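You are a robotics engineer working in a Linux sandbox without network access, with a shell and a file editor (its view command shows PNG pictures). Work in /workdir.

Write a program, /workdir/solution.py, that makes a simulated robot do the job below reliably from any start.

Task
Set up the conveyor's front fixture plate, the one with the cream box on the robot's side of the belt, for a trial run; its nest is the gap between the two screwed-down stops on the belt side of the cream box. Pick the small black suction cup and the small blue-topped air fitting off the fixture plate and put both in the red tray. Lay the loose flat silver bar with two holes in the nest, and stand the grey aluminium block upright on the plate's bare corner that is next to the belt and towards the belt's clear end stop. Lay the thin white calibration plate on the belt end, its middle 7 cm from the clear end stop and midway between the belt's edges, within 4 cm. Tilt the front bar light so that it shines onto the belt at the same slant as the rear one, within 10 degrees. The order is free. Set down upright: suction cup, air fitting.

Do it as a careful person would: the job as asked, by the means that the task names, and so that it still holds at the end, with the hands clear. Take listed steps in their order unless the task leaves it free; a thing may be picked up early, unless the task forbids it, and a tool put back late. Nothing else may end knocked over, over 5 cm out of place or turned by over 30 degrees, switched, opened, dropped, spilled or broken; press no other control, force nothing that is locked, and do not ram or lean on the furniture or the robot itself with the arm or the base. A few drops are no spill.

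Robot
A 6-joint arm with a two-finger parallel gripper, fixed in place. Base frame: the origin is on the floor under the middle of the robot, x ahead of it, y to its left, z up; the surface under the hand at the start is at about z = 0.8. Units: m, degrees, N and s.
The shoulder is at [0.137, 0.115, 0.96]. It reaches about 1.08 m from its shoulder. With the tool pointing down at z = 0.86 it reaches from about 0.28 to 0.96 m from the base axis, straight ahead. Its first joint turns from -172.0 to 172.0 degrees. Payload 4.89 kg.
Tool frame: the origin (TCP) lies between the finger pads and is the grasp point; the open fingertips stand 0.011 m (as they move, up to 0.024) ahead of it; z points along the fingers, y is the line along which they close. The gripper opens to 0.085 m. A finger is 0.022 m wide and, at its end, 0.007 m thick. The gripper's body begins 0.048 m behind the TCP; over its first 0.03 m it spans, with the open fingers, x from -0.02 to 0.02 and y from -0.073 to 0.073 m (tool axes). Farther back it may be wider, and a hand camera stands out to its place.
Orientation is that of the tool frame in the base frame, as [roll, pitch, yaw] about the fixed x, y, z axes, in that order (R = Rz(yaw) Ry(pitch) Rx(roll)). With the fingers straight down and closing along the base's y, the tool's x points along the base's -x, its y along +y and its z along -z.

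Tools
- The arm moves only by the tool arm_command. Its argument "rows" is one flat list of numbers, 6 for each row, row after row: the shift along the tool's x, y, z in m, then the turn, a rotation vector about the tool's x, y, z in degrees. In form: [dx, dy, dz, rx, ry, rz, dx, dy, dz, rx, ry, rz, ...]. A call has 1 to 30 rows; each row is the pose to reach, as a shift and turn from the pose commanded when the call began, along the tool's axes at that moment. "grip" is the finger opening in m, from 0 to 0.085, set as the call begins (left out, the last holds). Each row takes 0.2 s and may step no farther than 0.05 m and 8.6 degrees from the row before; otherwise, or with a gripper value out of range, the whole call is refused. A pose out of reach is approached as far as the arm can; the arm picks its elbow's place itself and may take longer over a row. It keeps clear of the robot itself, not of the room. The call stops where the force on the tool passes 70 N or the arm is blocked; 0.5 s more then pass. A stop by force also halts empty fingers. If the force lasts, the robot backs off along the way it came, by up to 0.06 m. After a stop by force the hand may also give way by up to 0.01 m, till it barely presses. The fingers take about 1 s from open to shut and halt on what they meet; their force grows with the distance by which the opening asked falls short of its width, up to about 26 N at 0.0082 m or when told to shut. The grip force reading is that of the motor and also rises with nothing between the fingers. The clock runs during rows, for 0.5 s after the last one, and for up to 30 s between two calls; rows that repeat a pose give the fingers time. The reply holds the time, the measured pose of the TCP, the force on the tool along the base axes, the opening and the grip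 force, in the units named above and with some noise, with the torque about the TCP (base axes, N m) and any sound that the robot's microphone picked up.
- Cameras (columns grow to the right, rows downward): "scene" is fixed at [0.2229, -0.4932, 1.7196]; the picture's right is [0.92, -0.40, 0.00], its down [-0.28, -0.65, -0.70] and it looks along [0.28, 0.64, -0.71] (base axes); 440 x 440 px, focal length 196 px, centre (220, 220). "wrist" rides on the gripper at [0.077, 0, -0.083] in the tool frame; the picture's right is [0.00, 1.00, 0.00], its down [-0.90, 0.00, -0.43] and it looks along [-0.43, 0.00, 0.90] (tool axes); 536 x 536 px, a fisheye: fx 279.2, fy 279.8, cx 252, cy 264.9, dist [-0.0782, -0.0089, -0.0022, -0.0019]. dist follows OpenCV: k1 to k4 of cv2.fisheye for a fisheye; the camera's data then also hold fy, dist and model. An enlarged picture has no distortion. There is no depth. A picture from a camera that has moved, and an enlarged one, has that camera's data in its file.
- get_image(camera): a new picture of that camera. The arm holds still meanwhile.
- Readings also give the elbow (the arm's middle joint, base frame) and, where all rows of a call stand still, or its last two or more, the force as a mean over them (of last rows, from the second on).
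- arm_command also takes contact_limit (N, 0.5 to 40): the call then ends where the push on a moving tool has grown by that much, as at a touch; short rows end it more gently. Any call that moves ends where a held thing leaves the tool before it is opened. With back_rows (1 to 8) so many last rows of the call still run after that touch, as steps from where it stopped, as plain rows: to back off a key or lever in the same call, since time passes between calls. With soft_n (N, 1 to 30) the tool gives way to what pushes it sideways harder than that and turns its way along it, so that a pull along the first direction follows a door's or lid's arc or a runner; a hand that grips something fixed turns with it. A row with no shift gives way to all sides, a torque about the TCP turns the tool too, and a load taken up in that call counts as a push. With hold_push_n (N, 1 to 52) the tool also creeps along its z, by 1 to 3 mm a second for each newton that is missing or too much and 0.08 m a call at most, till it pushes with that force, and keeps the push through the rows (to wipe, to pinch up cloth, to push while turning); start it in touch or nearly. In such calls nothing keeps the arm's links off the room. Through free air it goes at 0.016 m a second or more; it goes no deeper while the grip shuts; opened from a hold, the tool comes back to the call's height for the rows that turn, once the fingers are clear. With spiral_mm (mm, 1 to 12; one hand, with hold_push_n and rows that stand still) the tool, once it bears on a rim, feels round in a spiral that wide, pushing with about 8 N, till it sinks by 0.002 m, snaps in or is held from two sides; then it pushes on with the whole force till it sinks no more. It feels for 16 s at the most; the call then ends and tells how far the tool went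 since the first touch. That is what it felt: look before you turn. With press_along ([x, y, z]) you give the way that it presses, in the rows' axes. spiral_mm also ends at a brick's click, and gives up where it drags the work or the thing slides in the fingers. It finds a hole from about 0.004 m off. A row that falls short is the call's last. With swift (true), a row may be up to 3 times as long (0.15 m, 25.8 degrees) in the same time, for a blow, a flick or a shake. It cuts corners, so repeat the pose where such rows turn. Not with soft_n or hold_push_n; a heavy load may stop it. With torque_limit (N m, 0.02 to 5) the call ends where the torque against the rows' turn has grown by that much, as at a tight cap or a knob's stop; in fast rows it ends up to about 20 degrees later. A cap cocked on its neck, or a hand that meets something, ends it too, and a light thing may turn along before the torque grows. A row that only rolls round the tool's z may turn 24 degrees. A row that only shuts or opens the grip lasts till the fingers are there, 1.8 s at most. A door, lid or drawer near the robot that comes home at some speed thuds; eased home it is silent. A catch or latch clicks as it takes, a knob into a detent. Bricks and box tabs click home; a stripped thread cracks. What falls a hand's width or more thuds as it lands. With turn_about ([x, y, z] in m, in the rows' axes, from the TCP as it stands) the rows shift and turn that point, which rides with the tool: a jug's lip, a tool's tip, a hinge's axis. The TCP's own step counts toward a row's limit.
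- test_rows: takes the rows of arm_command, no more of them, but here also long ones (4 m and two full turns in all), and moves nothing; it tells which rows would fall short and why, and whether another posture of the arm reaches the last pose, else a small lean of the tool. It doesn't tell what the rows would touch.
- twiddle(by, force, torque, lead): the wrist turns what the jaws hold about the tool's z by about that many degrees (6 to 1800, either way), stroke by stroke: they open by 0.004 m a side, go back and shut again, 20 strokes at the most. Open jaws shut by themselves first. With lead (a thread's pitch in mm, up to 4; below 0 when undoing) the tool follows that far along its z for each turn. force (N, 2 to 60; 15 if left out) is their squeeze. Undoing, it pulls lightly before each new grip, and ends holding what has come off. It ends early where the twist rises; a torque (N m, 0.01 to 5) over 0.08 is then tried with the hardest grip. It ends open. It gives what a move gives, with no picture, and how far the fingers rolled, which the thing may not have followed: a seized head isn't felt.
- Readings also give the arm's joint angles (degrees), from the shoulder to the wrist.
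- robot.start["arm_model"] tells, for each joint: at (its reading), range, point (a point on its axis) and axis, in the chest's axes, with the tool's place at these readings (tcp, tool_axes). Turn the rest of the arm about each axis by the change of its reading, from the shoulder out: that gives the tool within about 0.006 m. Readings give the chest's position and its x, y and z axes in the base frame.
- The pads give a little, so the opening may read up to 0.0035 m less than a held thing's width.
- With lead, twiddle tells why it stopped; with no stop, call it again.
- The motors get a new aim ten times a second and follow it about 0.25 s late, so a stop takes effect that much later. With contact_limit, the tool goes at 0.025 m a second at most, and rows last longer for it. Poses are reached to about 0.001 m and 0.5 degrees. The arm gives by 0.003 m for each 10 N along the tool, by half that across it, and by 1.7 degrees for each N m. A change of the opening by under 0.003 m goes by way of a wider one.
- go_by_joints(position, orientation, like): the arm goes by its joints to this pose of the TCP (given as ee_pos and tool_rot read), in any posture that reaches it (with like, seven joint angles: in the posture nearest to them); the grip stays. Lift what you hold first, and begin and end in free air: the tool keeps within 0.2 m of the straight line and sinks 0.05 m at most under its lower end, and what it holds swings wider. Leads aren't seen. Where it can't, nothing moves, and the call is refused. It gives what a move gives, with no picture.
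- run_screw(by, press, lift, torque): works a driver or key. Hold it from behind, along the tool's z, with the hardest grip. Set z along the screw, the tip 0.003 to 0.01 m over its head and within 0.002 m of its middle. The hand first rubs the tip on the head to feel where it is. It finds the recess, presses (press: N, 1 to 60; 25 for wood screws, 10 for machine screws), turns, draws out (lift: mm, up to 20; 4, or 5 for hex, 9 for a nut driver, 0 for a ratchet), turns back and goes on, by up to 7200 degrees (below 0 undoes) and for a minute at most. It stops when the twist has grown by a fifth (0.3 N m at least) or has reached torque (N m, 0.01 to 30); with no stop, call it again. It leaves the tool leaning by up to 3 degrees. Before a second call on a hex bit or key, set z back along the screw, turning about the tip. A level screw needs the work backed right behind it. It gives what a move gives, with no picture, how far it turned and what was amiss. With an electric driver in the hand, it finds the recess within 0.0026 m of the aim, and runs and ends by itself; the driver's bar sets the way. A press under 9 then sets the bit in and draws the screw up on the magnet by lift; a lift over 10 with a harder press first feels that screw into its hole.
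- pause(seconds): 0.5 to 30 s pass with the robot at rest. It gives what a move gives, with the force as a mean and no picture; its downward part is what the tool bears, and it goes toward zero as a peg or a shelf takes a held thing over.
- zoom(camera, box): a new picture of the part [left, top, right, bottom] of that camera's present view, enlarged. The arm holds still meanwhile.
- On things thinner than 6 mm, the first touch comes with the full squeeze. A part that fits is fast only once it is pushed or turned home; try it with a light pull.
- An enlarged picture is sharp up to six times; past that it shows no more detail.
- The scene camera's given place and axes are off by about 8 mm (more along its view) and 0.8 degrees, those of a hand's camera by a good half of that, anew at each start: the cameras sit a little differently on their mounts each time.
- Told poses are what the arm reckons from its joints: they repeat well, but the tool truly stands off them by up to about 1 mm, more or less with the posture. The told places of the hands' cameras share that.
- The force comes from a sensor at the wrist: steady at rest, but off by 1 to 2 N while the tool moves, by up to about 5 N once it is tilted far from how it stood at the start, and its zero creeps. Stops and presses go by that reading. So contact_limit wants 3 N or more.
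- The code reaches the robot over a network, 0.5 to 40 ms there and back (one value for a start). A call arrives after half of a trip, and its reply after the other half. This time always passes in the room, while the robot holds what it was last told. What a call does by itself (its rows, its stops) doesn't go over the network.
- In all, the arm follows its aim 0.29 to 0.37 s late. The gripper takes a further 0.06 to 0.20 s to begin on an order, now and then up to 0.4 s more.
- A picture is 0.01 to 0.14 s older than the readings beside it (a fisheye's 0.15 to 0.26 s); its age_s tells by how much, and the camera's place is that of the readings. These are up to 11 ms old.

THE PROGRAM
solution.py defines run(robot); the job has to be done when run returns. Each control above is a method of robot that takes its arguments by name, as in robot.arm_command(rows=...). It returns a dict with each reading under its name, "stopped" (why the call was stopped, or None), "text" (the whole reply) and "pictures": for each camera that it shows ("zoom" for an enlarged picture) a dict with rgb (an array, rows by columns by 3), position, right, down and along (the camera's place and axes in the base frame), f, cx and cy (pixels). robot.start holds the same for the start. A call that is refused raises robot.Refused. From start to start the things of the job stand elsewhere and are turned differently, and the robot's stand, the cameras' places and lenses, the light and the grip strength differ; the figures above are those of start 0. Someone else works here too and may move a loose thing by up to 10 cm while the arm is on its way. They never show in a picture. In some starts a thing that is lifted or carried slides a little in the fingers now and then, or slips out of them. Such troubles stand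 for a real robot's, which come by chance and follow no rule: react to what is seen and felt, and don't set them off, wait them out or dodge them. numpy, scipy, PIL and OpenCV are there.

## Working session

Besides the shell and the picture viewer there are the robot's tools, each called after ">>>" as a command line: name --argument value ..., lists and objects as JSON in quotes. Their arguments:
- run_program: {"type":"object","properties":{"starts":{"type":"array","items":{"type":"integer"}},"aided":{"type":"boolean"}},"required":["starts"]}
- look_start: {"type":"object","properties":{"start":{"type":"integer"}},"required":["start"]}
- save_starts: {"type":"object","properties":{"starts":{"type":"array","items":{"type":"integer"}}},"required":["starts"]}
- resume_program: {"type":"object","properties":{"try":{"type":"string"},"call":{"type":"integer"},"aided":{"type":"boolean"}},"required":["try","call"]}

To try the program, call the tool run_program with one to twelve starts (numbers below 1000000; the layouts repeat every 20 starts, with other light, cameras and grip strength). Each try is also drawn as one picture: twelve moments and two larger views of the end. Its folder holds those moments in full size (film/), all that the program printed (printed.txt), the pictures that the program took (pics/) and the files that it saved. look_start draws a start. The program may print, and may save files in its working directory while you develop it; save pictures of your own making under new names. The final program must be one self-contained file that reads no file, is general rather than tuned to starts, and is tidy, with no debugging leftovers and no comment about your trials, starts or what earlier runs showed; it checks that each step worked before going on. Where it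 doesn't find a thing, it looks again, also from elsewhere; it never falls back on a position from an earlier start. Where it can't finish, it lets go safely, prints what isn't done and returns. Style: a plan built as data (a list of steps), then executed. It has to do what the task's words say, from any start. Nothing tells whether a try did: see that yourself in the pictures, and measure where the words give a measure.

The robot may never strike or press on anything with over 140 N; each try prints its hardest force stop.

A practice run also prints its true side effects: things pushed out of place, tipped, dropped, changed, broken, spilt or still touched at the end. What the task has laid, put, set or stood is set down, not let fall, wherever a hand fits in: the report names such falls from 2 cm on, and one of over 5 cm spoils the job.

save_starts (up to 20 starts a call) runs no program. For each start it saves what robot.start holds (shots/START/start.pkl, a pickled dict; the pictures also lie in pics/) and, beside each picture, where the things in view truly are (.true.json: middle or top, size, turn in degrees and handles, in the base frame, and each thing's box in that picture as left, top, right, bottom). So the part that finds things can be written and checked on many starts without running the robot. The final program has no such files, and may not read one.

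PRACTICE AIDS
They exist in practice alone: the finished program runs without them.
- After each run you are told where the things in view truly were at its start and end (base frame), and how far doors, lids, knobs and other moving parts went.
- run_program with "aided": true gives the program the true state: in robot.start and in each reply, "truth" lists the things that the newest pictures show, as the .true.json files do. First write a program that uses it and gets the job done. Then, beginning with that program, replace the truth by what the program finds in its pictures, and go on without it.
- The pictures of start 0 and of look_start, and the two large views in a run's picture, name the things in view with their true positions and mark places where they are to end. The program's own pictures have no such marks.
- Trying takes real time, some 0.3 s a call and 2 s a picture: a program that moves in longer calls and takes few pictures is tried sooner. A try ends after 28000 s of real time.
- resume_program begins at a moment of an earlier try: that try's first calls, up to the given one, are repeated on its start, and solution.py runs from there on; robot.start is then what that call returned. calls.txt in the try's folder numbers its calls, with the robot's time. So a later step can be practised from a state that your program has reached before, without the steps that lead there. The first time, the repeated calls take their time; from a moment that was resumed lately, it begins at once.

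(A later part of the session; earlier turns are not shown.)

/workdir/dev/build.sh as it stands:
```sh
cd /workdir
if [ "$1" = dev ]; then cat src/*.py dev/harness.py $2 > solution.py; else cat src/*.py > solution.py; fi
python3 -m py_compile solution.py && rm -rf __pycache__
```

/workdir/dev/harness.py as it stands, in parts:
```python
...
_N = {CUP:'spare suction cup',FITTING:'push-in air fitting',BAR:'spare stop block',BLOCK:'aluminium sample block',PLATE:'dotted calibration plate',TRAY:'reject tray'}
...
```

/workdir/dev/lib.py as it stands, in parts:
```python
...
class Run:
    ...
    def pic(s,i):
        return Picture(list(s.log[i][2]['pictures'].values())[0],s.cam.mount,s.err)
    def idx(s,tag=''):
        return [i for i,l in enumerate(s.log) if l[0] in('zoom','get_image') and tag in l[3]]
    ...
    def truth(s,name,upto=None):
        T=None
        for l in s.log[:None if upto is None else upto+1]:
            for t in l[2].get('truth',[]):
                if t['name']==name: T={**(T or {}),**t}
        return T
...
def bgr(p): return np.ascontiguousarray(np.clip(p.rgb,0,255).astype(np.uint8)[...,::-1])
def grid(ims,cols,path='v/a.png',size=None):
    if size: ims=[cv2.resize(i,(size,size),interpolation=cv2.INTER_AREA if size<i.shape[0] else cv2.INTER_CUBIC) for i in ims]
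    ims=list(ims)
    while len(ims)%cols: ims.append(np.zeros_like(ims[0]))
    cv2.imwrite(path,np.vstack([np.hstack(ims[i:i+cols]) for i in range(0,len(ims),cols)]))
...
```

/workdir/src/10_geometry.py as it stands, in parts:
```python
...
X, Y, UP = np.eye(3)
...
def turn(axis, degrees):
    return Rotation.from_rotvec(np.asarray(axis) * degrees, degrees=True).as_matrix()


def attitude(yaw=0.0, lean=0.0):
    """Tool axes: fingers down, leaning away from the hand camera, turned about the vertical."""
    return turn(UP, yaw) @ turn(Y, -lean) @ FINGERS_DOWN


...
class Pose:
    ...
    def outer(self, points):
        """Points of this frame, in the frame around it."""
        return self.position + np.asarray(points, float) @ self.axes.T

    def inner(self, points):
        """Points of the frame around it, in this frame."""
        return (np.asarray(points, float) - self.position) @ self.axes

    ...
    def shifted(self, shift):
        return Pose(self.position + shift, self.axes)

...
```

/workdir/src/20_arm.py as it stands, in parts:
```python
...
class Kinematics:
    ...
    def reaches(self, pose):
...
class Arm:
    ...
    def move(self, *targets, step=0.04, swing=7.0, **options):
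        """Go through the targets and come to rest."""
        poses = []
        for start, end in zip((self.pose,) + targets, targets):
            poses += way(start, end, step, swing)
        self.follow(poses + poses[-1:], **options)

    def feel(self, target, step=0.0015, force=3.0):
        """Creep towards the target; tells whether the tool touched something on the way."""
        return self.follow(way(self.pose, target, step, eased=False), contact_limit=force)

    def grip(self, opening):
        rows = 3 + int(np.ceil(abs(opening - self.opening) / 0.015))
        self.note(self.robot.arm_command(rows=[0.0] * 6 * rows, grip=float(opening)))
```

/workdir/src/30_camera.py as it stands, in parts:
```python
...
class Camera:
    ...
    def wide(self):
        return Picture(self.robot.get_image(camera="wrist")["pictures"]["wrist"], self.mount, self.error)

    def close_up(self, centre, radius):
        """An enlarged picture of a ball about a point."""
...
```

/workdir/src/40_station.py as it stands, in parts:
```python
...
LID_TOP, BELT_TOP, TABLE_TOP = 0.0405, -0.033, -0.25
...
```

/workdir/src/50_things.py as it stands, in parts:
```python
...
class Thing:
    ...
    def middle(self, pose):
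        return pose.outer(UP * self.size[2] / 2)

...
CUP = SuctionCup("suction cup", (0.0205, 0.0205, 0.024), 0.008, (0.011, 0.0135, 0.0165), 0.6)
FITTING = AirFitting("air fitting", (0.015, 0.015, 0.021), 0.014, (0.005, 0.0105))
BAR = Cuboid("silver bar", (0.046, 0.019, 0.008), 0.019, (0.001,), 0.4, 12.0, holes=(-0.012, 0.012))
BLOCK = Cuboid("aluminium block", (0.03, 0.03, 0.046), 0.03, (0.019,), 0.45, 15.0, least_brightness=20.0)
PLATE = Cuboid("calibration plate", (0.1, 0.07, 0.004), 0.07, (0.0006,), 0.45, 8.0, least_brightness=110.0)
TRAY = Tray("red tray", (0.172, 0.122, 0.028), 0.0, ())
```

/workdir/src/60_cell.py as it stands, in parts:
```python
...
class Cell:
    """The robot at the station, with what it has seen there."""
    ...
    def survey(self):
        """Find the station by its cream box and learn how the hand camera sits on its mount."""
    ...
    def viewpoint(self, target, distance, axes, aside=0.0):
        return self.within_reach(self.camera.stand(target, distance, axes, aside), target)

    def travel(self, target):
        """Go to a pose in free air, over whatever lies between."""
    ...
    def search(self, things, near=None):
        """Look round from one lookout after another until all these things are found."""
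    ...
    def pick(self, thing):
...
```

View /workdir/runs/009_start22/film.png

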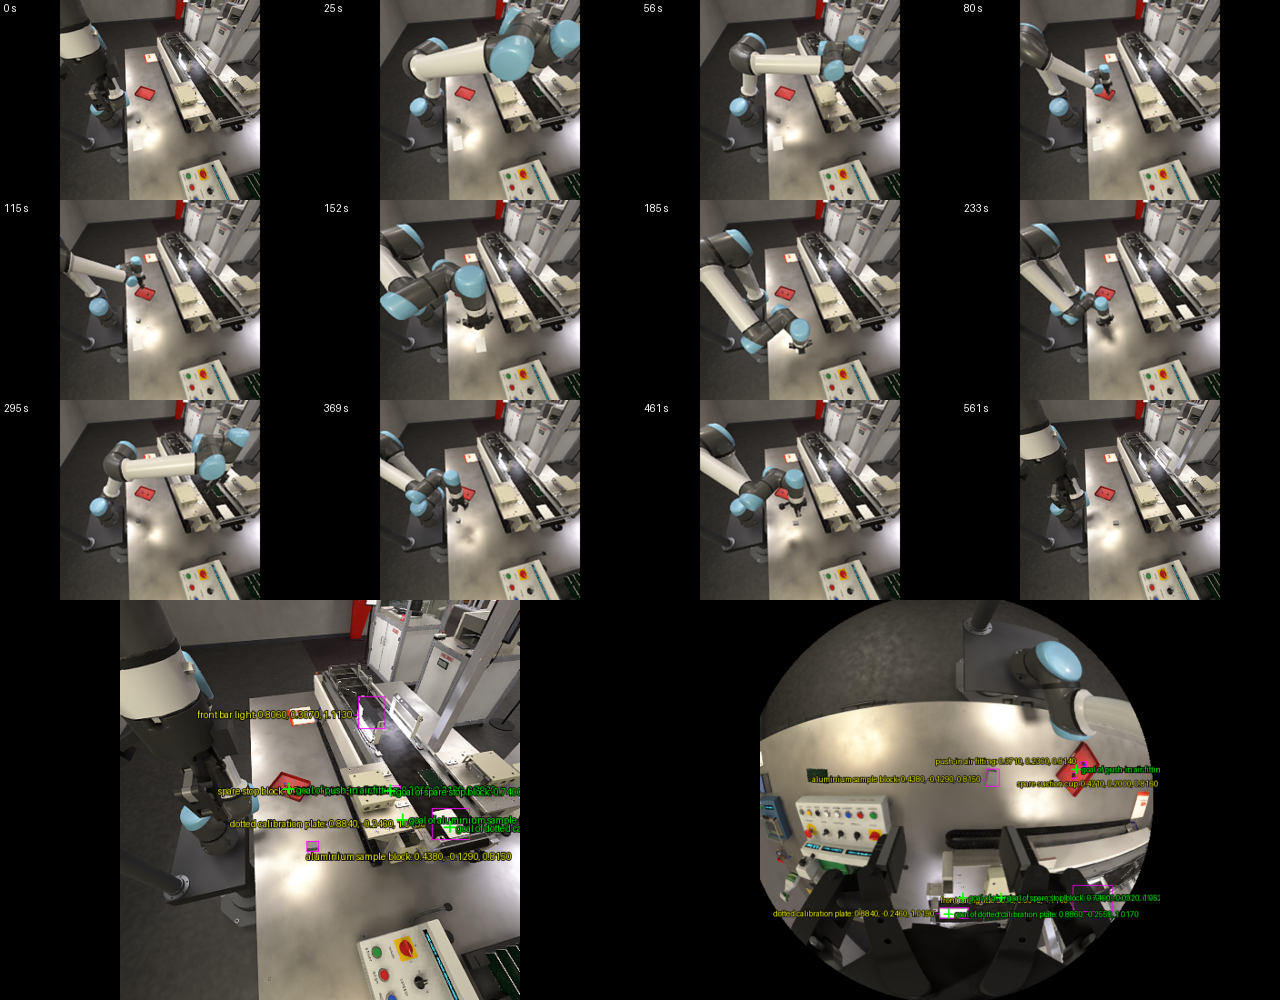

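```bash
cd /workdir && grep -v '\[\] \[\]' runs/009_start21/dev.txt | sed -n '2,16p' | cut -c1-160; cat > /tmp/a.py <<'E'
import json,glob
import numpy as np
for s in range(20):
    T={}
    for f in glob.glob(f'shots/{s}/pics/*.true.json')+glob.glob(f'shots/{s}/*.true.json'):
        d=json.load(open(f))
        for t in (d if isinstance(d,list) else d.get('things',d)):
            T[t['name']]={**T.get(t['name'],{}),**t}
    o=np.array(T['belt end']['top'])-[0.886,-0.205,1.017]+[0.74,-0.042,1.05]
    def g(n):
        t=T.get(n)
        return '-' if not t else '%5.2f %5.2f %4d'%(*t.get('centre',t.get('top'))[:2],t['yaw'])
    print(s,o[:2].round(2),'|',g('reject tray'),'|',g('aluminium sample block'),'|',g('spare stop block'),'|',g('dotted calibration plate'))
E
python3 /tmp/a.py
```

```text
18 spot suction cup wide [0.97, 0.54] (array([ 0.7823, -0.0261,  1.0497]), 0, np.float64(1.0)) err [ 0.3 -2.1] tilt 0
19 spot suction cup close [0.97, 0.51, 0.38] (array([ 0.7823, -0.0261,  1.0497]), 0, np.float64(1.0)) err [ 0.3 -2.1] tilt 0
19 spot air fitting wide [0.95] (array([ 0.8087, -0.1214,  1.0497]), 0, np.float64(1.0)) err [-0.3 -1.4] tilt 0
20 spot air fitting close [0.93] (array([ 0.8088, -0.1211,  1.0497]), 0, np.float64(1.0)) err [-0.2 -1.1] tilt 0
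20 spot calibration plate wide [0.49, 0.46, 0.45] (array([0.801 , 0.0053, 1.0497]), 89, np.float64(1.0)) err [436.  126.3] tilt 0
21 spot calibration plate close [0.43, 0.38] (array([0.8006, 0.0126, 1.0497]), 89, np.float64(1.0)) err [435.6 133.6] tilt 0
22 spot calibration plate close [0.46, 0.42, 0.37] (array([ 0.8006, -0.0004,  1.0497]), 90, np.float64(1.0)) err [435.6 120.6] tilt 0
24 spot silver bar wide [0.52] (array([ 0.4999, -0.028 ,  0.7997]), 1, np.float64(1.0)) err [-0.1 -2. ] tilt 0
25 spot silver bar close [0.58] (array([ 0.4993, -0.0279,  0.7997]), 0, np.float64(1.0)) err [-0.7 -1.9] tilt 0
25 spot aluminium block wide [0.69, 0.46, 0.41] (array([0.3816, 0.0508, 0.7997]), -1, np.float64(1.0)) err [ 0.6 -2.2] tilt 0
26 spot aluminium block close [0.67] (array([0.3813, 0.0512, 0.7997]), 0, np.float64(1.0)) err [ 0.3 -1.8] tilt 0
28 spot red tray wide [0.87] (array([0.4707, 0.3653, 0.7997]), 26, np.float64(1.0)) err [ 0.7 -2.7] tilt 0
29 spot red tray close [0.86] (array([0.4705, 0.3652, 0.7997]), 26, np.float64(1.0)) err [ 0.5 -2.8] tilt 0
29 grasp suction cup [ 0.7823 -0.0261  1.0848] [ 0. -0. -0.] 0.024
31 spot suction cup close [0.94, 0.53, 0.41] (array([ 0.782 , -0.0261,  1.0497]), 0, np.float64(1.0)) err [-0.  -2.1] tilt 0
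0 [ 0.74 -0.04] |  0.41  0.34  168 |  0.45  0.01   16 |  0.34 -0.12  -93 |  0.28 -0.20  -90
1 [0.79 0.01] |  0.47  0.37 -155 |  0.38  0.05  178 |  0.50 -0.03  -90 |  0.36 -0.12  -89
2 [ 0.74 -0.09] |  0.40  0.22  -37 |  0.30 -0.08  -15 |  0.36 -0.13   18 |  0.28 -0.25  -90
3 [ 0.74 -0.04] |  0.44  0.22 -175 |  0.43  0.05  -87 |  0.41 -0.08  -20 |  0.28 -0.20  -90
4 [ 0.74 -0.09] |  0.29  0.13 -178 |  0.40 -0.04   84 |  0.43 -0.20  128 |  0.31 -0.23    0
5 [ 0.74 -0.14] |  0.27  0.19  115 |  0.39 -0.06   67 |  0.37 -0.17  -67 |  0.29 -0.25  -91
6 [ 0.74 -0.04] |  0.28  0.33 -163 |  0.43  0.01 -111 |  0.31 -0.12   92 |  0.28 -0.20  -90
7 [ 0.74 -0.09] |  0.34  0.21  113 |  0.41 -0.01  155 |  0.37 -0.14    5 |  0.34 -0.26 -179
8 [0.79 0.01] |  0.31  0.39  -90 |  0.34  0.07  -10 |  0.49 -0.05   54 |  0.33 -0.15  -90
9 [ 0.74 -0.04] |  0.44  0.25   85 |  0.42  0.07  112 |  0.39 -0.13   53 |  0.28 -0.20  -90
10 [ 0.74 -0.09] |  0.40  0.38  -49 |  0.44 -0.04  -76 |  0.44 -0.16 -179 |  0.36 -0.23 -180
11 [ 0.74 -0.09] |  0.37  0.31   81 |  0.34 -0.07 -143 |  0.41 -0.22 -158 |  0.28 -0.25  -90
12 [ 0.74 -0.04] |  0.34  0.21 -148 |  0.34  0.02 -168 |  0.37 -0.14   33 |  0.27 -0.18   91
13 [ 0.74 -0.09] |  0.29  0.24  -46 |  0.46 -0.08  178 |  0.45 -0.20  -64 |  0.28 -0.25  -90
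14 [ 0.74 -0.14] |  0.33  0.10  -11 |  0.38 -0.05   -6 |  0.36 -0.18   93 |  0.28 -0.30  -90
15 [ 0.74 -0.04] |  0.40  0.13  -14 |  0.39 -0.03   22 |  0.36 -0.14  -72 |  0.28 -0.20  -90
16 [ 0.74 -0.09] |  0.28  0.28   31 |  0.38  0.08 -161 |  0.38 -0.13  170 |  0.28 -0.25  -90
17 [ 0.74 -0.04] |  0.30  0.35  -82 |  0.36 -0.00  104 |  0.43 -0.18   95 |  0.28 -0.20  -90
18 [ 0.74 -0.04] |  0.35  0.19  107 |  0.44  0.01   -8 |  0.43 -0.12 -171 |  0.28 -0.20  -90
19 [ 0.74 -0.04] |  0.39  0.40   66 |  0.44  0.07  -41 |  0.43 -0.15    1 |  0.28 -0.20  -90
```

```bash
cd /workdir && cp -r src src_v1 && cat > dev/collect.py <<'E'

def _run(robot):
    cell = Cell(robot); arm = cell.arm
    cell.survey(); st = cell.station
    cell.search([CUP, FITTING]); cell.search([BAR, BLOCK, PLATE, TRAY], st.outer([-0.37, -0.05, 0]))
    k = int(round(robot.start['pictures']['wrist']['rgb'].astype(float).sum())) % 1000
    T = REC.truth['reject tray']['top']
    k = {(0.34, 0.21): 0, (0.31, 0.39): 1, (0.44, 0.25): 2, (0.4, 0.38): 3, (0.37, 0.31): 4}.get((round(T[0], 2), round(T[1], 2)), 5)
    tray = cell.places[TRAY].position + 0.004 * UP
    P = dict(tray=tray, t1=st.outer([-0.26, 0.13, TABLE_TOP]), t2=st.outer([-0.25, -0.02, TABLE_TOP]), t3=st.outer([-0.27, -0.24, TABLE_TOP]), t4=st.outer([-0.35, -0.3, TABLE_TOP]),
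             lid=st.outer([-0.08, 0, LID_TOP]), strip=st.outer([-0.07, -0.115, 0]), nest=st.outer([0.0, 0.0, 0]))
    where = {CUP: ['t1', 'tray', 'lid', 'strip', 'nest', 't2'], FITTING: ['tray', 't1', 'strip', 't2', 'lid', 'nest'], BLOCK: ['t3', 'strip', 't3', 'lid', 't3', 't3'], BAR: ['t4'] * 6}
    def views(thing, p):
        if thing in cell.places: del cell.places[thing]
        for j, (d, yaw, aside) in enumerate(((0.3, 0, 10), (0.19, -40, 0), (0.17, 40, 24), (0.24, -80, -15))):
            try:
                cell.travel(cell.viewpoint(p, d, attitude(yaw), aside))
            except Setback as s:
                continue
            if j in (0, 3):
                REC.tag = 'W ' + thing.name; cell.camera.wide()
                p = np.array(REC.truth[_N[thing]]['centre'])
                if st.inner(p)[0] > -0.235 and p[2] < 0.9:
                    REC.tag = 'Z ' + thing.name; cell.camera.close_up(p, thing.radius + 0.025); REC.tag = ''
                    break
            REC.tag = 'Z ' + thing.name; cell.camera.close_up(p, thing.radius + 0.025); REC.tag = ''
        print(k, thing.name, p, REC.truth[_N[thing]]['tilt'])
    for thing in (CUP, FITTING, BAR, BLOCK):
        try:
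            thing.sure = 0.3
            cell.pick(thing)
            p = P[where[thing][k]]
            if thing is BAR:
                axes = turn(X, -62) @ attitude(0); up = 0.07
            else:
                axes = attitude(-90, -55); up = 0.04 if where[thing][k] in ('tray', 'nest') else 0.03
                if p[2] > 1: axes = attitude(90, -50); up += 0.005
            mid = axes @ thing.middle(cell.in_hand)
            tool = Pose(p + up * UP - mid, axes)
            cell.travel(tool.shifted(0.06 * UP)); arm.feel(tool, 0.005)
            arm.grip(0.06); cell.held = None; arm.move(tool.shifted(0.08 * UP))
            views(thing, p)
        except (Setback, robot.Refused) as s:
            print(thing.name, s); cell.held = None
    if k < 2:
        for y in (-0.2, 0.0, 0.2):
            for z, lean in ((-0.12, 35), (-0.02, 35)):
                pose = st @ Pose(np.array([-0.26, y, z]), attitude(0, lean))
                if arm.reaches(pose):
                    cell.travel(pose); arm.grip(0.085); REC.tag = 'under'; cell.camera.wide(); REC.tag = ''
E
sh dev/build.sh dev dev/collect.py
```

```text
(no output)
```

>>> run_program --starts '[27,28,29,30,31,33]' --aided true

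```text
start 27: the program ran to its end; ended at 234 s after 118 calls; force stops 0; side effects: fitting tipped; block tipped; station block tipped; block was dropped, not set down; push-in air fitting was let fall 3 cm into its place; spare stop block was let fall 6 cm into its place; picture: runs/010_start27/film.png
truly, at the start (base frame, m): spare suction cup middle [0.761, -0.123, 1.062], turned -71.0 degrees; reject tray top [0.345, 0.215, 0.802], turned 113.0 degrees; push-in air fitting middle [0.72, -0.18, 1.06], turned -28.0 degrees; aluminium sample block middle [0.41, -0.005, 0.823], turned 155.0 degrees; front fixture plate corner top [0.73, -0.212, 1.05], turned -90.0 degrees; front bar light middle [0.806, 0.307, 1.113], turned to 5.0 degrees (shut 0.0, open 75.0); spare stop block middle [0.374, -0.144, 0.804], turned 5.0 degrees; front fixture nest top [0.74, -0.092, 1.052], turned -90.0 degrees; dotted calibration plate middle [0.337, -0.256, 0.802], turned -179.0 degrees; belt end top [0.886, -0.255, 1.017], turned -90.0 degrees
truly, at the end (base frame, m): reject tray top [0.345, 0.215, 0.802], turned 113.0 degrees; aluminium sample block middle [0.47, -0.341, 0.815], turned -90.0 degrees; front fixture plate corner top [0.73, -0.212, 1.05], turned -90.0 degrees; front bar light middle [0.806, 0.307, 1.113], turned to 5.0 degrees (shut 0.0, open 75.0); spare stop block middle [0.39, -0.509, 0.804], turned -90.0 degrees; front fixture nest top [0.74, -0.092, 1.052], turned -90.0 degrees; dotted calibration plate middle [0.337, -0.256, 0.802], turned -179.0 degrees; belt end top [0.886, -0.255, 1.017], turned -90.0 degrees; reject tray middle [0.345, 0.215, 0.814], turned 113.0 degrees; front fixture plate middle [0.69, -0.101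, 1.0], slid to 0.0 (shut 0.0, open 0.932); front drag chain bend middle [0.662, -0.067, 0.826], slid to 0.0 (shut 0.0, open 0.468)
truly, parts that move: front bar light turns from 0 (shut) to 75 (open) degrees: 5 at the start, 5 to 5 on the way, 5 at the end; front fixture plate slides from 0 (shut) to 932 (open) mm: 0 at the start, 0 to 0 on the way, 0 at the end; front drag chain bend slides from 0 (shut) to 468 (open) mm: 0 at the start, 0 to 0 on the way, 0 at the end; rear board pusher slides from 0 (shut) to 92 (open) mm: 0 at the start, 0 to 0 on the way, 0 at the end; rear fixture plate slides from 0 (shut) to 932 (open) mm: 0 at the start, 0 to 0 on the way, 0 at the end; rear drag chain bend slides from 0 (shut) to 468 (open) mm: 0 at the start, 0 to 0 on the way, 0 at the end; belt start button slides from 0 (shut) to 3 (open) mm: -0 at the start, -0 to -0 on the way, -0 at the end; main switch turns from 0 (shut) to 90 (open) degrees: 90 at the start, 90 to 90 on the way, 90 at the end
suction cup the fingers missed the suction cup
0 air fitting [0.324 0.177 0.812] 90
0 silver bar [ 0.39  -0.509  0.804] 180
0 aluminium block [ 0.47  -0.341  0.815] 90
# cpu 8.2 pictures 46

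start 28: the program ran to its end; ended at 298 s after 142 calls; force stops 1, the hardest at 70 N; side effects: fitting tipped; block tipped; station block tipped; block was dropped, not set down; spare suction cup was let fall 3 cm into its place; spare stop block was let fall 5 cm into its place; picture: runs/010_start28/film.png
truly, at the start (base frame, m): reject tray top [0.311, 0.39, 0.802], turned -90.0 degrees; push-in air fitting middle [0.754, -0.121, 1.06], turned 139.0 degrees; aluminium sample block middle [0.34, 0.065, 0.823], turned -10.0 degrees; front fixture plate corner top [0.78, -0.112, 1.05], turned -90.0 degrees; front bar light middle [0.856, 0.407, 1.113], turned to 5.0 degrees (shut 0.0, open 75.0); spare stop block middle [0.494, -0.052, 0.804], turned 54.0 degrees; front fixture nest top [0.79, 0.008, 1.052], turned -90.0 degrees; dotted calibration plate middle [0.325, -0.15, 0.802], turned -90.0 degrees; belt end top [0.936, -0.155, 1.017], turned -90.0 degrees
truly, at the end (base frame, m): reject tray top [0.311, 0.39, 0.802], turned -90.0 degrees; push-in air fitting middle [0.534, 0.122, 0.808], turned 4.0 degrees; aluminium sample block middle [0.722, -0.099, 1.065], turned -91.0 degrees; front fixture plate corner top [0.78, -0.112, 1.05], turned -90.0 degrees; front bar light middle [0.856, 0.407, 1.113], turned to 5.0 degrees (shut 0.0, open 75.0); front fixture nest top [0.79, 0.008, 1.052], turned -90.0 degrees; belt end top [0.936, -0.155, 1.017], turned -90.0 degrees; front fixture plate middle [0.74, -0.001, 1.0], slid to 0.0 (shut 0.0, open 0.932); front drag chain bend middle [0.712, 0.033, 0.826], slid to 0.0 (shut 0.0, open 0.468); reject tray middle [0.311, 0.39, 0.814], turned -90.0 degrees
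truly, parts that move: front bar light turns from 0 (shut) to 75 (open) degrees: 5 at the start, 5 to 5 on the way, 5 at the end; front fixture plate slides from 0 (shut) to 932 (open) mm: 0 at the start, 0 to 0 on the way, 0 at the end; front drag chain bend slides from 0 (shut) to 468 (open) mm: 0 at the start, 0 to 0 on the way, 0 at the end; rear board pusher slides from 0 (shut) to 92 (open) mm: 0 at the start, 0 to 0 on the way, 0 at the end; rear fixture plate slides from 0 (shut) to 932 (open) mm: 0 at the start, 0 to 0 on the way, 0 at the end; belt start button slides from 0 (shut) to 3 (open) mm: -0 at the start, -0 to -0 on the way, -0 at the end; main switch turns from 0 (shut) to 90 (open) degrees: 90 at the start, 90 to 90 on the way, 90 at the end; belt stop button slides from 0 (shut) to 3 (open) mm: -0 at the start, -0 to -0 on the way, -0 at the end
1 suction cup [0.309 0.397 0.816] 0
# 72 STOP stopped in row 20: the force on the tool passed its limit at 70 N (the readings are from after the stop); the commanded pose is now the measured one [0.5929, 0.072, 1.0075] 0.0596
1 air fitting [0.534 0.122 0.808] 90
1 silver bar [ 0.429 -0.342  0.804] 180
1 aluminium block [ 0.722 -0.099  1.065] 90
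# cpu 8.3 pictures 56

start 29: the program ran to its end; ended at 248 s after 118 calls; force stops 0; side effects: fitting tipped; block tipped; station block tipped; block was dropped, not set down; spare stop block was let fall 7 cm into its place; picture: runs/010_start29/film.png
truly, at the start (base frame, m): reject tray top [0.436, 0.254, 0.802], turned 85.0 degrees; push-in air fitting middle [0.687, -0.13, 1.06], turned 61.0 degrees; aluminium sample block middle [0.423, 0.065, 0.823], turned 112.0 degrees; front fixture plate corner top [0.73, -0.162, 1.05], turned -90.0 degrees; front bar light middle [0.806, 0.357, 1.113], turned to 5.0 degrees (shut 0.0, open 75.0); spare stop block middle [0.393, -0.128, 0.804], turned 53.0 degrees; front fixture nest top [0.74, -0.042, 1.052], turned -90.0 degrees; dotted calibration plate middle [0.275, -0.2, 0.802], turned -90.0 degrees; belt end top [0.886, -0.205, 1.017], turned -90.0 degrees
truly, at the end (base frame, m): reject tray top [0.436, 0.254, 0.802], turned 85.0 degrees; aluminium sample block middle [0.471, -0.295, 0.815], turned 0.0 degrees; front fixture plate corner top [0.73, -0.162, 1.05], turned -90.0 degrees; front bar light middle [0.806, 0.357, 1.113], turned to 5.0 degrees (shut 0.0, open 75.0); spare stop block middle [0.392, -0.377, 0.804], turned -90.0 degrees; front fixture nest top [0.74, -0.042, 1.052], turned -90.0 degrees; dotted calibration plate middle [0.275, -0.2, 0.802], turned -90.0 degrees; belt end top [0.886, -0.205, 1.017], turned -90.0 degrees; belt start button middle [0.55, -0.465, 0.877], slid to -0.0 (shut 0.0, open 0.003); belt stop button middle [0.55, -0.515, 0.877], slid to -0.0 (shut 0.0, open 0.003); inspect button middle [0.55, -0.565, 0.877], slid to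 -0.0 (shut 0.0, open 0.003); main switch middle [0.635, -0.475, 0.879], turned to 90.0 degrees (shut 0.0, open 90.0); front shuttle send button middle [0.55, -0.615, 0.877], slid to -0.0 (shut 0.0, open 0.003); belt direction switch middle [0.635, -0.625, 0.88], turned to 30.0 degrees (shut -30.0, open 30.0); rear shuttle send button middle [0.55, -0.665, 0.877], slid to -0.0 (shut 0.0, open 0.003); shuttle home button middle [0.55, -0.715, 0.877], slid to -0.0 (shut 0.0, open 0.003)
truly, parts that move: front bar light turns from 0 (shut) to 75 (open) degrees: 5 at the start, 5 to 5 on the way, 5 at the end; front fixture plate slides from 0 (shut) to 932 (open) mm: 0 at the start, 0 to 0 on the way, 0 at the end; front drag chain bend slides from 0 (shut) to 468 (open) mm: 0 at the start, 0 to 0 on the way, 0 at the end; rear board pusher slides from 0 (shut) to 92 (open) mm: 0 at the start, 0 to 0 on the way, 0 at the end; rear fixture plate slides from 0 (shut) to 932 (open) mm: 0 at the start, 0 to 0 on the way, 0 at the end; belt start button slides from 0 (shut) to 3 (open) mm: -0 at the start, -0 to -0 on the way, -0 at the end; main switch turns from 0 (shut) to 90 (open) degrees: 90 at the start, 90 to 90 on the way, 90 at the end; belt stop button slides from 0 (shut) to 3 (open) mm: -0 at the start, -0 to -0 on the way, -0 at the end
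2 suction cup [0.624 0.003 1.103] 0
2 air fitting [ 0.672 -0.145  1.058] 90
2 silver bar [ 0.392 -0.377  0.804] 180
2 aluminium block [ 0.471 -0.295  0.815] 90
# cpu 6.4 pictures 47

start 30: the program ran to its end; ended at 234 s after 111 calls; force stops 0; side effects: fitting tipped; station block tipped; block was dropped, not set down; spare stop block was let fall 6 cm into its place; picture: runs/010_start30/film.png
truly, at the start (base frame, m): reject tray top [0.404, 0.375, 0.802], turned -49.0 degrees; aluminium sample block middle [0.436, -0.044, 0.823], turned -76.0 degrees; front fixture plate corner top [0.73, -0.212, 1.05], turned -90.0 degrees; front bar light middle [0.806, 0.307, 1.113], turned to 5.0 degrees (shut 0.0, open 75.0); spare stop block middle [0.444, -0.159, 0.804], turned -179.0 degrees; front fixture nest top [0.74, -0.092, 1.052], turned -90.0 degrees; dotted calibration plate middle [0.359, -0.232, 0.802], turned -180.0 degrees; belt end top [0.886, -0.255, 1.017], turned -90.0 degrees
truly, at the end (base frame, m): spare suction cup middle [0.744, -0.077, 1.062], turned -119.0 degrees; reject tray top [0.404, 0.375, 0.802], turned -49.0 degrees; push-in air fitting middle [0.478, -0.126, 0.808], turned 179.0 degrees; aluminium sample block middle [0.663, -0.077, 1.106], turned -3.0 degrees; front fixture plate corner top [0.73, -0.212, 1.05], turned -90.0 degrees; spare stop block middle [0.391, -0.466, 0.804], turned -90.0 degrees; front fixture nest top [0.74, -0.092, 1.052], turned -90.0 degrees; dotted calibration plate middle [0.359, -0.232, 0.802], turned -180.0 degrees; belt end top [0.886, -0.255, 1.017], turned -90.0 degrees; front fixture plate middle [0.69, -0.101, 1.0], slid to 0.0 (shut 0.0, open 0.932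); circuit board middle [0.934, -0.065, 1.018], turned -89.0 degrees
truly, parts that move: front bar light turns from 0 (shut) to 75 (open) degrees: 5 at the start, 5 to 5 on the way, 5 at the end; front fixture plate slides from 0 (shut) to 932 (open) mm: 0 at the start, 0 to 0 on the way, 0 at the end; front drag chain bend slides from 0 (shut) to 468 (open) mm: 0 at the start, 0 to 0 on the way, 0 at the end; rear board pusher slides from 0 (shut) to 92 (open) mm: 0 at the start, 0 to 0 on the way, 0 at the end; rear fixture plate slides from 0 (shut) to 932 (open) mm: 0 at the start, 0 to 0 on the way, 0 at the end; rear drag chain bend slides from 0 (shut) to 468 (open) mm: 0 at the start, 0 to 0 on the way, 0 at the end; belt start button slides from 0 (shut) to 3 (open) mm: -0 at the start, -0 to -0 on the way, -0 at the end; main switch turns from 0 (shut) to 90 (open) degrees: 90 at the start, 90 to 90 on the way, 90 at the end
suction cup the fingers missed the suction cup
3 air fitting [ 0.478 -0.126  0.808] 90
3 silver bar [ 0.391 -0.466  0.804] 0
3 aluminium block [ 0.663 -0.077  1.106] 90
# cpu 7.0 pictures 44

start 31: the program ran to its end; ended at 242 s after 110 calls; force stops 0; side effects: sucker tipped; station block tipped; block was dropped, not set down; spare suction cup was let fall 4 cm into its place; spare stop block was let fall 6 cm into its place; picture: runs/010_start31/film.png
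truly, at the start (base frame, m): reject tray top [0.369, 0.313, 0.802], turned 81.0 degrees; aluminium sample block middle [0.338, -0.073, 0.823], turned -143.0 degrees; front fixture plate corner top [0.73, -0.212, 1.05], turned -90.0 degrees; front bar light middle [0.806, 0.307, 1.113], turned to 5.0 degrees (shut 0.0, open 75.0); spare stop block middle [0.407, -0.218, 0.804], turned -158.0 degrees; front fixture nest top [0.74, -0.092, 1.052], turned -90.0 degrees; dotted calibration plate middle [0.275, -0.25, 0.802], turned -90.0 degrees; belt end top [0.886, -0.255, 1.017], turned -90.0 degrees
truly, at the end (base frame, m): reject tray top [0.369, 0.313, 0.802], turned 81.0 degrees; aluminium sample block middle [0.47, -0.337, 0.815], turned 177.0 degrees; front fixture plate corner top [0.73, -0.212, 1.05], turned -90.0 degrees; front bar light middle [0.806, 0.307, 1.113], turned to 5.0 degrees (shut 0.0, open 75.0); spare stop block middle [0.391, -0.463, 0.804], turned -92.0 degrees; front fixture nest top [0.74, -0.092, 1.052], turned -90.0 degrees; dotted calibration plate middle [0.275, -0.25, 0.802], turned -90.0 degrees; belt end top [0.886, -0.255, 1.017], turned -90.0 degrees; belt start button middle [0.55, -0.515, 0.877], slid to -0.0 (shut 0.0, open 0.003); belt stop button middle [0.55, -0.565, 0.877], slid to -0.0 (shut 0.0, open 0.003); main switch middle [0.635, -0.525, 0.879], turned to 90.0 degrees (shut 0.0, open 90.0); inspect button middle [0.55, -0.615, 0.877], slid to -0.0 (shut 0.0, open 0.003); belt speed dial middle [0.635, -0.6, 0.88], turned to 0.0 degrees (shut -60.0, open 60.0); front shuttle send button middle [0.55, -0.665, 0.877], slid to -0.0 (shut 0.0, open 0.003); belt direction switch middle [0.635, -0.675, 0.88], turned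 to 30.0 degrees (shut -30.0, open 30.0); rear shuttle send button middle [0.55, -0.715, 0.877], slid to -0.0 (shut 0.0, open 0.003)
truly, parts that move: front bar light turns from 0 (shut) to 75 (open) degrees: 5 at the start, 5 to 5 on the way, 5 at the end; front fixture plate slides from 0 (shut) to 932 (open) mm: 0 at the start, 0 to 0 on the way, 0 at the end; front drag chain bend slides from 0 (shut) to 468 (open) mm: 0 at the start, 0 to 0 on the way, 0 at the end; rear board pusher slides from 0 (shut) to 92 (open) mm: 0 at the start, 0 to 0 on the way, 0 at the end; rear fixture plate slides from 0 (shut) to 932 (open) mm: 0 at the start, 0 to 0 on the way, 0 at the end; rear drag chain bend slides from 0 (shut) to 468 (open) mm: 0 at the start, 0 to 0 on the way, 0 at the end; belt start button slides from 0 (shut) to 3 (open) mm: -0 at the start, -0 to -0 on the way, -0 at the end; main switch turns from 0 (shut) to 90 (open) degrees: 90 at the start, 90 to 90 on the way, 90 at the end
4 suction cup [ 0.727 -0.071  1.057] 104
# 64 STOP stopped in row 2: the held thing left the tool; the commanded pose is now the measured one [0.6608, -0.0783, 1.1973] 0.0
air fitting stopped in row 2: the held thing left the tool; the commanded pose is now the measured one
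4 silver bar [ 0.391 -0.463  0.804] 0
4 aluminium block [ 0.47  -0.337  0.815] 90
# cpu 6.3 pictures 45

start 33: the program ran to its end; ended at 297 s after 133 calls; force stops 2, the hardest at 70 N; side effects: sucker tipped; fitting tipped; station block tipped; block was dropped, not set down; push-in air fitting was let fall 3 cm into its place; spare stop block was let fall 5 cm into its place; picture: runs/010_start33/film.png
truly, at the start (base frame, m): reject tray top [0.291, 0.244, 0.802], turned -46.0 degrees; aluminium sample block middle [0.462, -0.082, 0.823], turned 178.0 degrees; front fixture plate corner top [0.73, -0.212, 1.05], turned -90.0 degrees; front bar light middle [0.806, 0.307, 1.113], turned to 5.0 degrees (shut 0.0, open 75.0); spare stop block middle [0.447, -0.199, 0.804], turned -64.0 degrees; dotted calibration plate middle [0.275, -0.25, 0.802], turned -90.0 degrees; belt end top [0.886, -0.255, 1.017], turned -90.0 degrees
truly, at the end (base frame, m): reject tray top [0.291, 0.244, 0.802], turned -46.0 degrees; aluminium sample block middle [0.472, -0.336, 0.815], turned -91.0 degrees; front fixture plate corner top [0.73, -0.212, 1.05], turned -90.0 degrees; front bar light middle [0.806, 0.307, 1.113], turned to 5.0 degrees (shut 0.0, open 75.0); spare stop block middle [0.392, -0.465, 0.804], turned -91.0 degrees; dotted calibration plate middle [0.275, -0.25, 0.802], turned -90.0 degrees; belt end top [0.886, -0.255, 1.017], turned -90.0 degrees; belt start button middle [0.55, -0.515, 0.877], slid to -0.0 (shut 0.0, open 0.003); belt stop button middle [0.55, -0.565, 0.877], slid to -0.0 (shut 0.0, open 0.003); main switch middle [0.635, -0.525, 0.879], turned to 90.0 degrees (shut 0.0, open 90.0); inspect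 button middle [0.55, -0.615, 0.877], slid to -0.0 (shut 0.0, open 0.003); belt speed dial middle [0.635, -0.6, 0.88], turned to 0.0 degrees (shut -60.0, open 60.0); front shuttle send button middle [0.55, -0.665, 0.877], slid to -0.0 (shut 0.0, open 0.003); belt direction switch middle [0.635, -0.675, 0.88], turned to 30.0 degrees (shut -30.0, open 30.0); rear shuttle send button middle [0.55, -0.715, 0.877], slid to -0.0 (shut 0.0, open 0.003); shuttle home button middle [0.55, -0.765, 0.877], slid to -0.0 (shut 0.0, open 0.003)
truly, parts that move: front bar light turns from 0 (shut) to 75 (open) degrees: 5 at the start, 5 to 5 on the way, 5 at the end; front fixture plate slides from 0 (shut) to 932 (open) mm: 0 at the start, 0 to 0.1 on the way, 0.1 at the end; front drag chain bend slides from 0 (shut) to 468 (open) mm: 0 at the start, 0 to 0.1 on the way, 0.1 at the end; rear board pusher slides from 0 (shut) to 92 (open) mm: 0 at the start, 0 to 0 on the way, 0 at the end; rear fixture plate slides from 0 (shut) to 932 (open) mm: 0 at the start, 0 to 0 on the way, 0 at the end; rear drag chain bend slides from 0 (shut) to 468 (open) mm: 0 at the start, 0 to 0 on the way, 0 at the end; belt start button slides from 0 (shut) to 3 (open) mm: -0 at the start, -0 to -0 on the way, -0 at the end; main switch turns from 0 (shut) to 90 (open) degrees: 90 at the start, 90 to 90 on the way, 90 at the end
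# 50 STOP stopped in row 20: the force on the tool passed its limit at 70 N (the readings are from after the stop); the commanded pose is now the measured one [0.5602, -0.1303, 1.0635] 0.0607
# 54 STOP stopped in row 6: the force on the tool passed its limit at 70 N (the readings are from after the stop); the commanded pose is now the measured one [0.5245, -0.2171, 0.982] 0.0607
5 suction cup [ 0.501 -0.081  0.807] 104
5 air fitting [ 0.812 -0.051  1.025] 90
5 silver bar [ 0.392 -0.465  0.804] 0
5 aluminium block [ 0.472 -0.336  0.815] 90
# cpu 14.8 pictures 53
```

```bash
cd /workdir
cat > /tmp/a.py <<'E'
exec(open('/workdir/dev/lib.py').read())
ims=[]
def add(s,name,js):
    r=Run(f'runs/010_start{s}'); ii=r.idx('Z '+name)
    for j in js:
        im=bgr(r.pic(ii[j])); n=len(im); m=n//5 if name!='aluminium block' else n//10
        ims.append(im[m:-m,m:-m])
add(27,'silver bar',[1,2]); add(30,'silver bar',[1,2]); add(27,'aluminium block',[1,2])
add(27,'air fitting',[1]); add(29,'air fitting',[1,2]); add(30,'air fitting',[1]); add(33,'air fitting',[1]); add(28,'aluminium block',[2])
add(31,'suction cup',[0,1,2]); add(33,'suction cup',[0]); add(29,'suction cup',[2]); add(30,'aluminium block',[3])
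grid(ims,6,size=220)
E
python3 /tmp/a.py; grep -h -E "suction cup close|grip 0.0 " runs/010_start27/dev.txt runs/010_start30/dev.txt | cut -c1-140 | sed -n '1,3p;7,9p'
```

```text
17 spot suction cup close [0.99] (array([ 0.7607, -0.1228,  1.0507]), 0, np.float64(1.0)) err [-0.3  0.2] tilt 0
26 spot suction cup close [0.95] (array([ 0.7613, -0.1228,  1.0507]), 0, np.float64(1.0)) err [0.3 0.2] tilt 0
30 grip 0.0 0.0 20.7 [-0.2, -0.2, 0.4] [0.01, -0.04, 0.02]
17 spot suction cup close [0.97] (array([ 0.7518, -0.1057,  1.0494]), 0, np.float64(1.0)) err [-0.2  0.3] tilt 0
34 spot suction cup close [0.97] (array([ 0.7515, -0.106 ,  1.0494]), 0, np.float64(1.0)) err [-0.5  0. ] tilt 0
38 grip 0.0 0.0 30.3 [-0.1, 0.5, -0.6] [-0.07, -0.01, 0.03]
```

View /workdir/v/a.png

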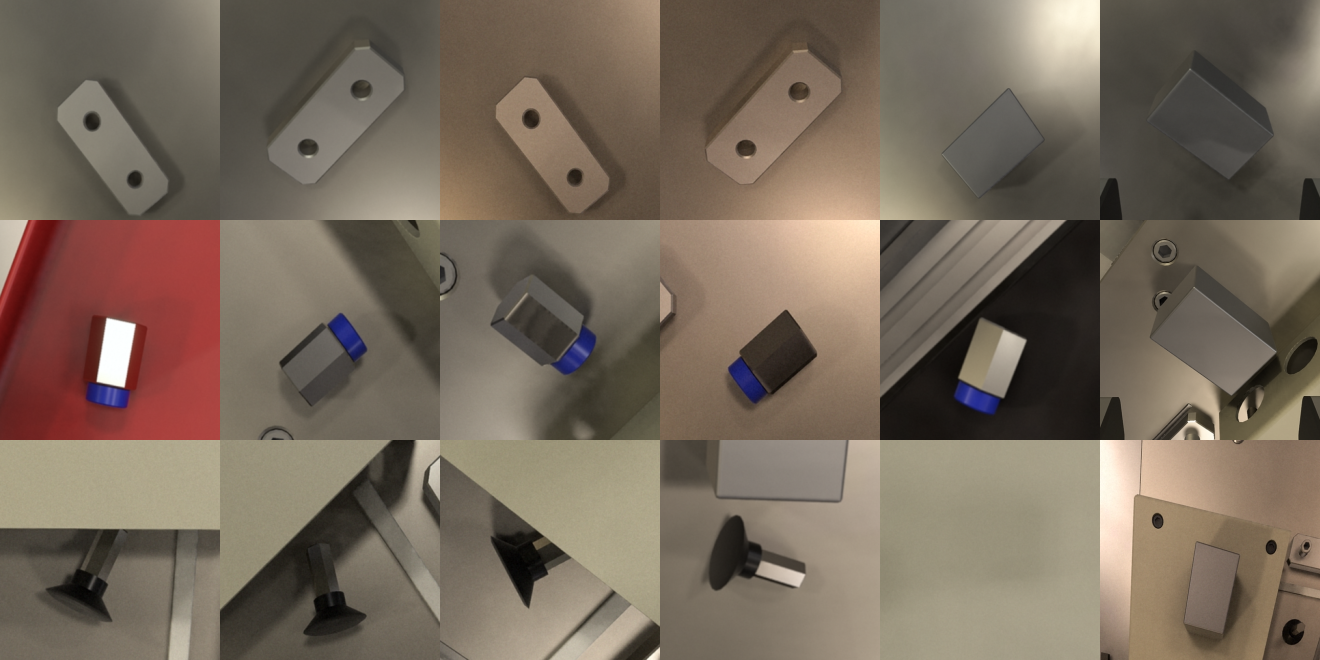

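```bash
cd /workdir
cat > /tmp/a.py <<'E'
exec(open('/workdir/dev/lib.py').read())
r=Run('runs/010_start27')
p,a,r.err=pickle.load(open(r.d+'/cal.pkl','rb')); st=Pose(p,a)
ii=r.idx('under')
for i in ii: print(i,st.inner(r.pic(i).camera.position))
print(r.truth('front drag chain bend'), r.truth('front fixture plate'), st.position)
grid([bgr(r.pic(i)) for i in ii[:3]],3,size=480)
E
python3 /tmp/a.py
```

```text
103 [-0.3708 -0.1981 -0.0952]
106 [-0.3714 -0.1979  0.004 ]
109 [-0.3701  0.0027 -0.0945]
112 [-0.3709  0.0029  0.0046]
115 [-0.3705  0.202  -0.0951]
118 [-0.3705  0.2022  0.0049]
{'name': 'front drag chain bend', 'centre': [0.662, -0.067, 0.826], 'moves': 'slides', 'axis': [0.0, 1.0, 0.0], 'now': 0.0, 'shut_open': [0.0, 0.468]} {'name': 'front fixture plate', 'centre': [0.69, -0.101, 1.0], 'moves': 'slides', 'axis': [0.0, 1.0, 0.0], 'now': 0.0, 'shut_open': [0.0, 0.932]} [ 0.7404 -0.0907  1.0507]
```

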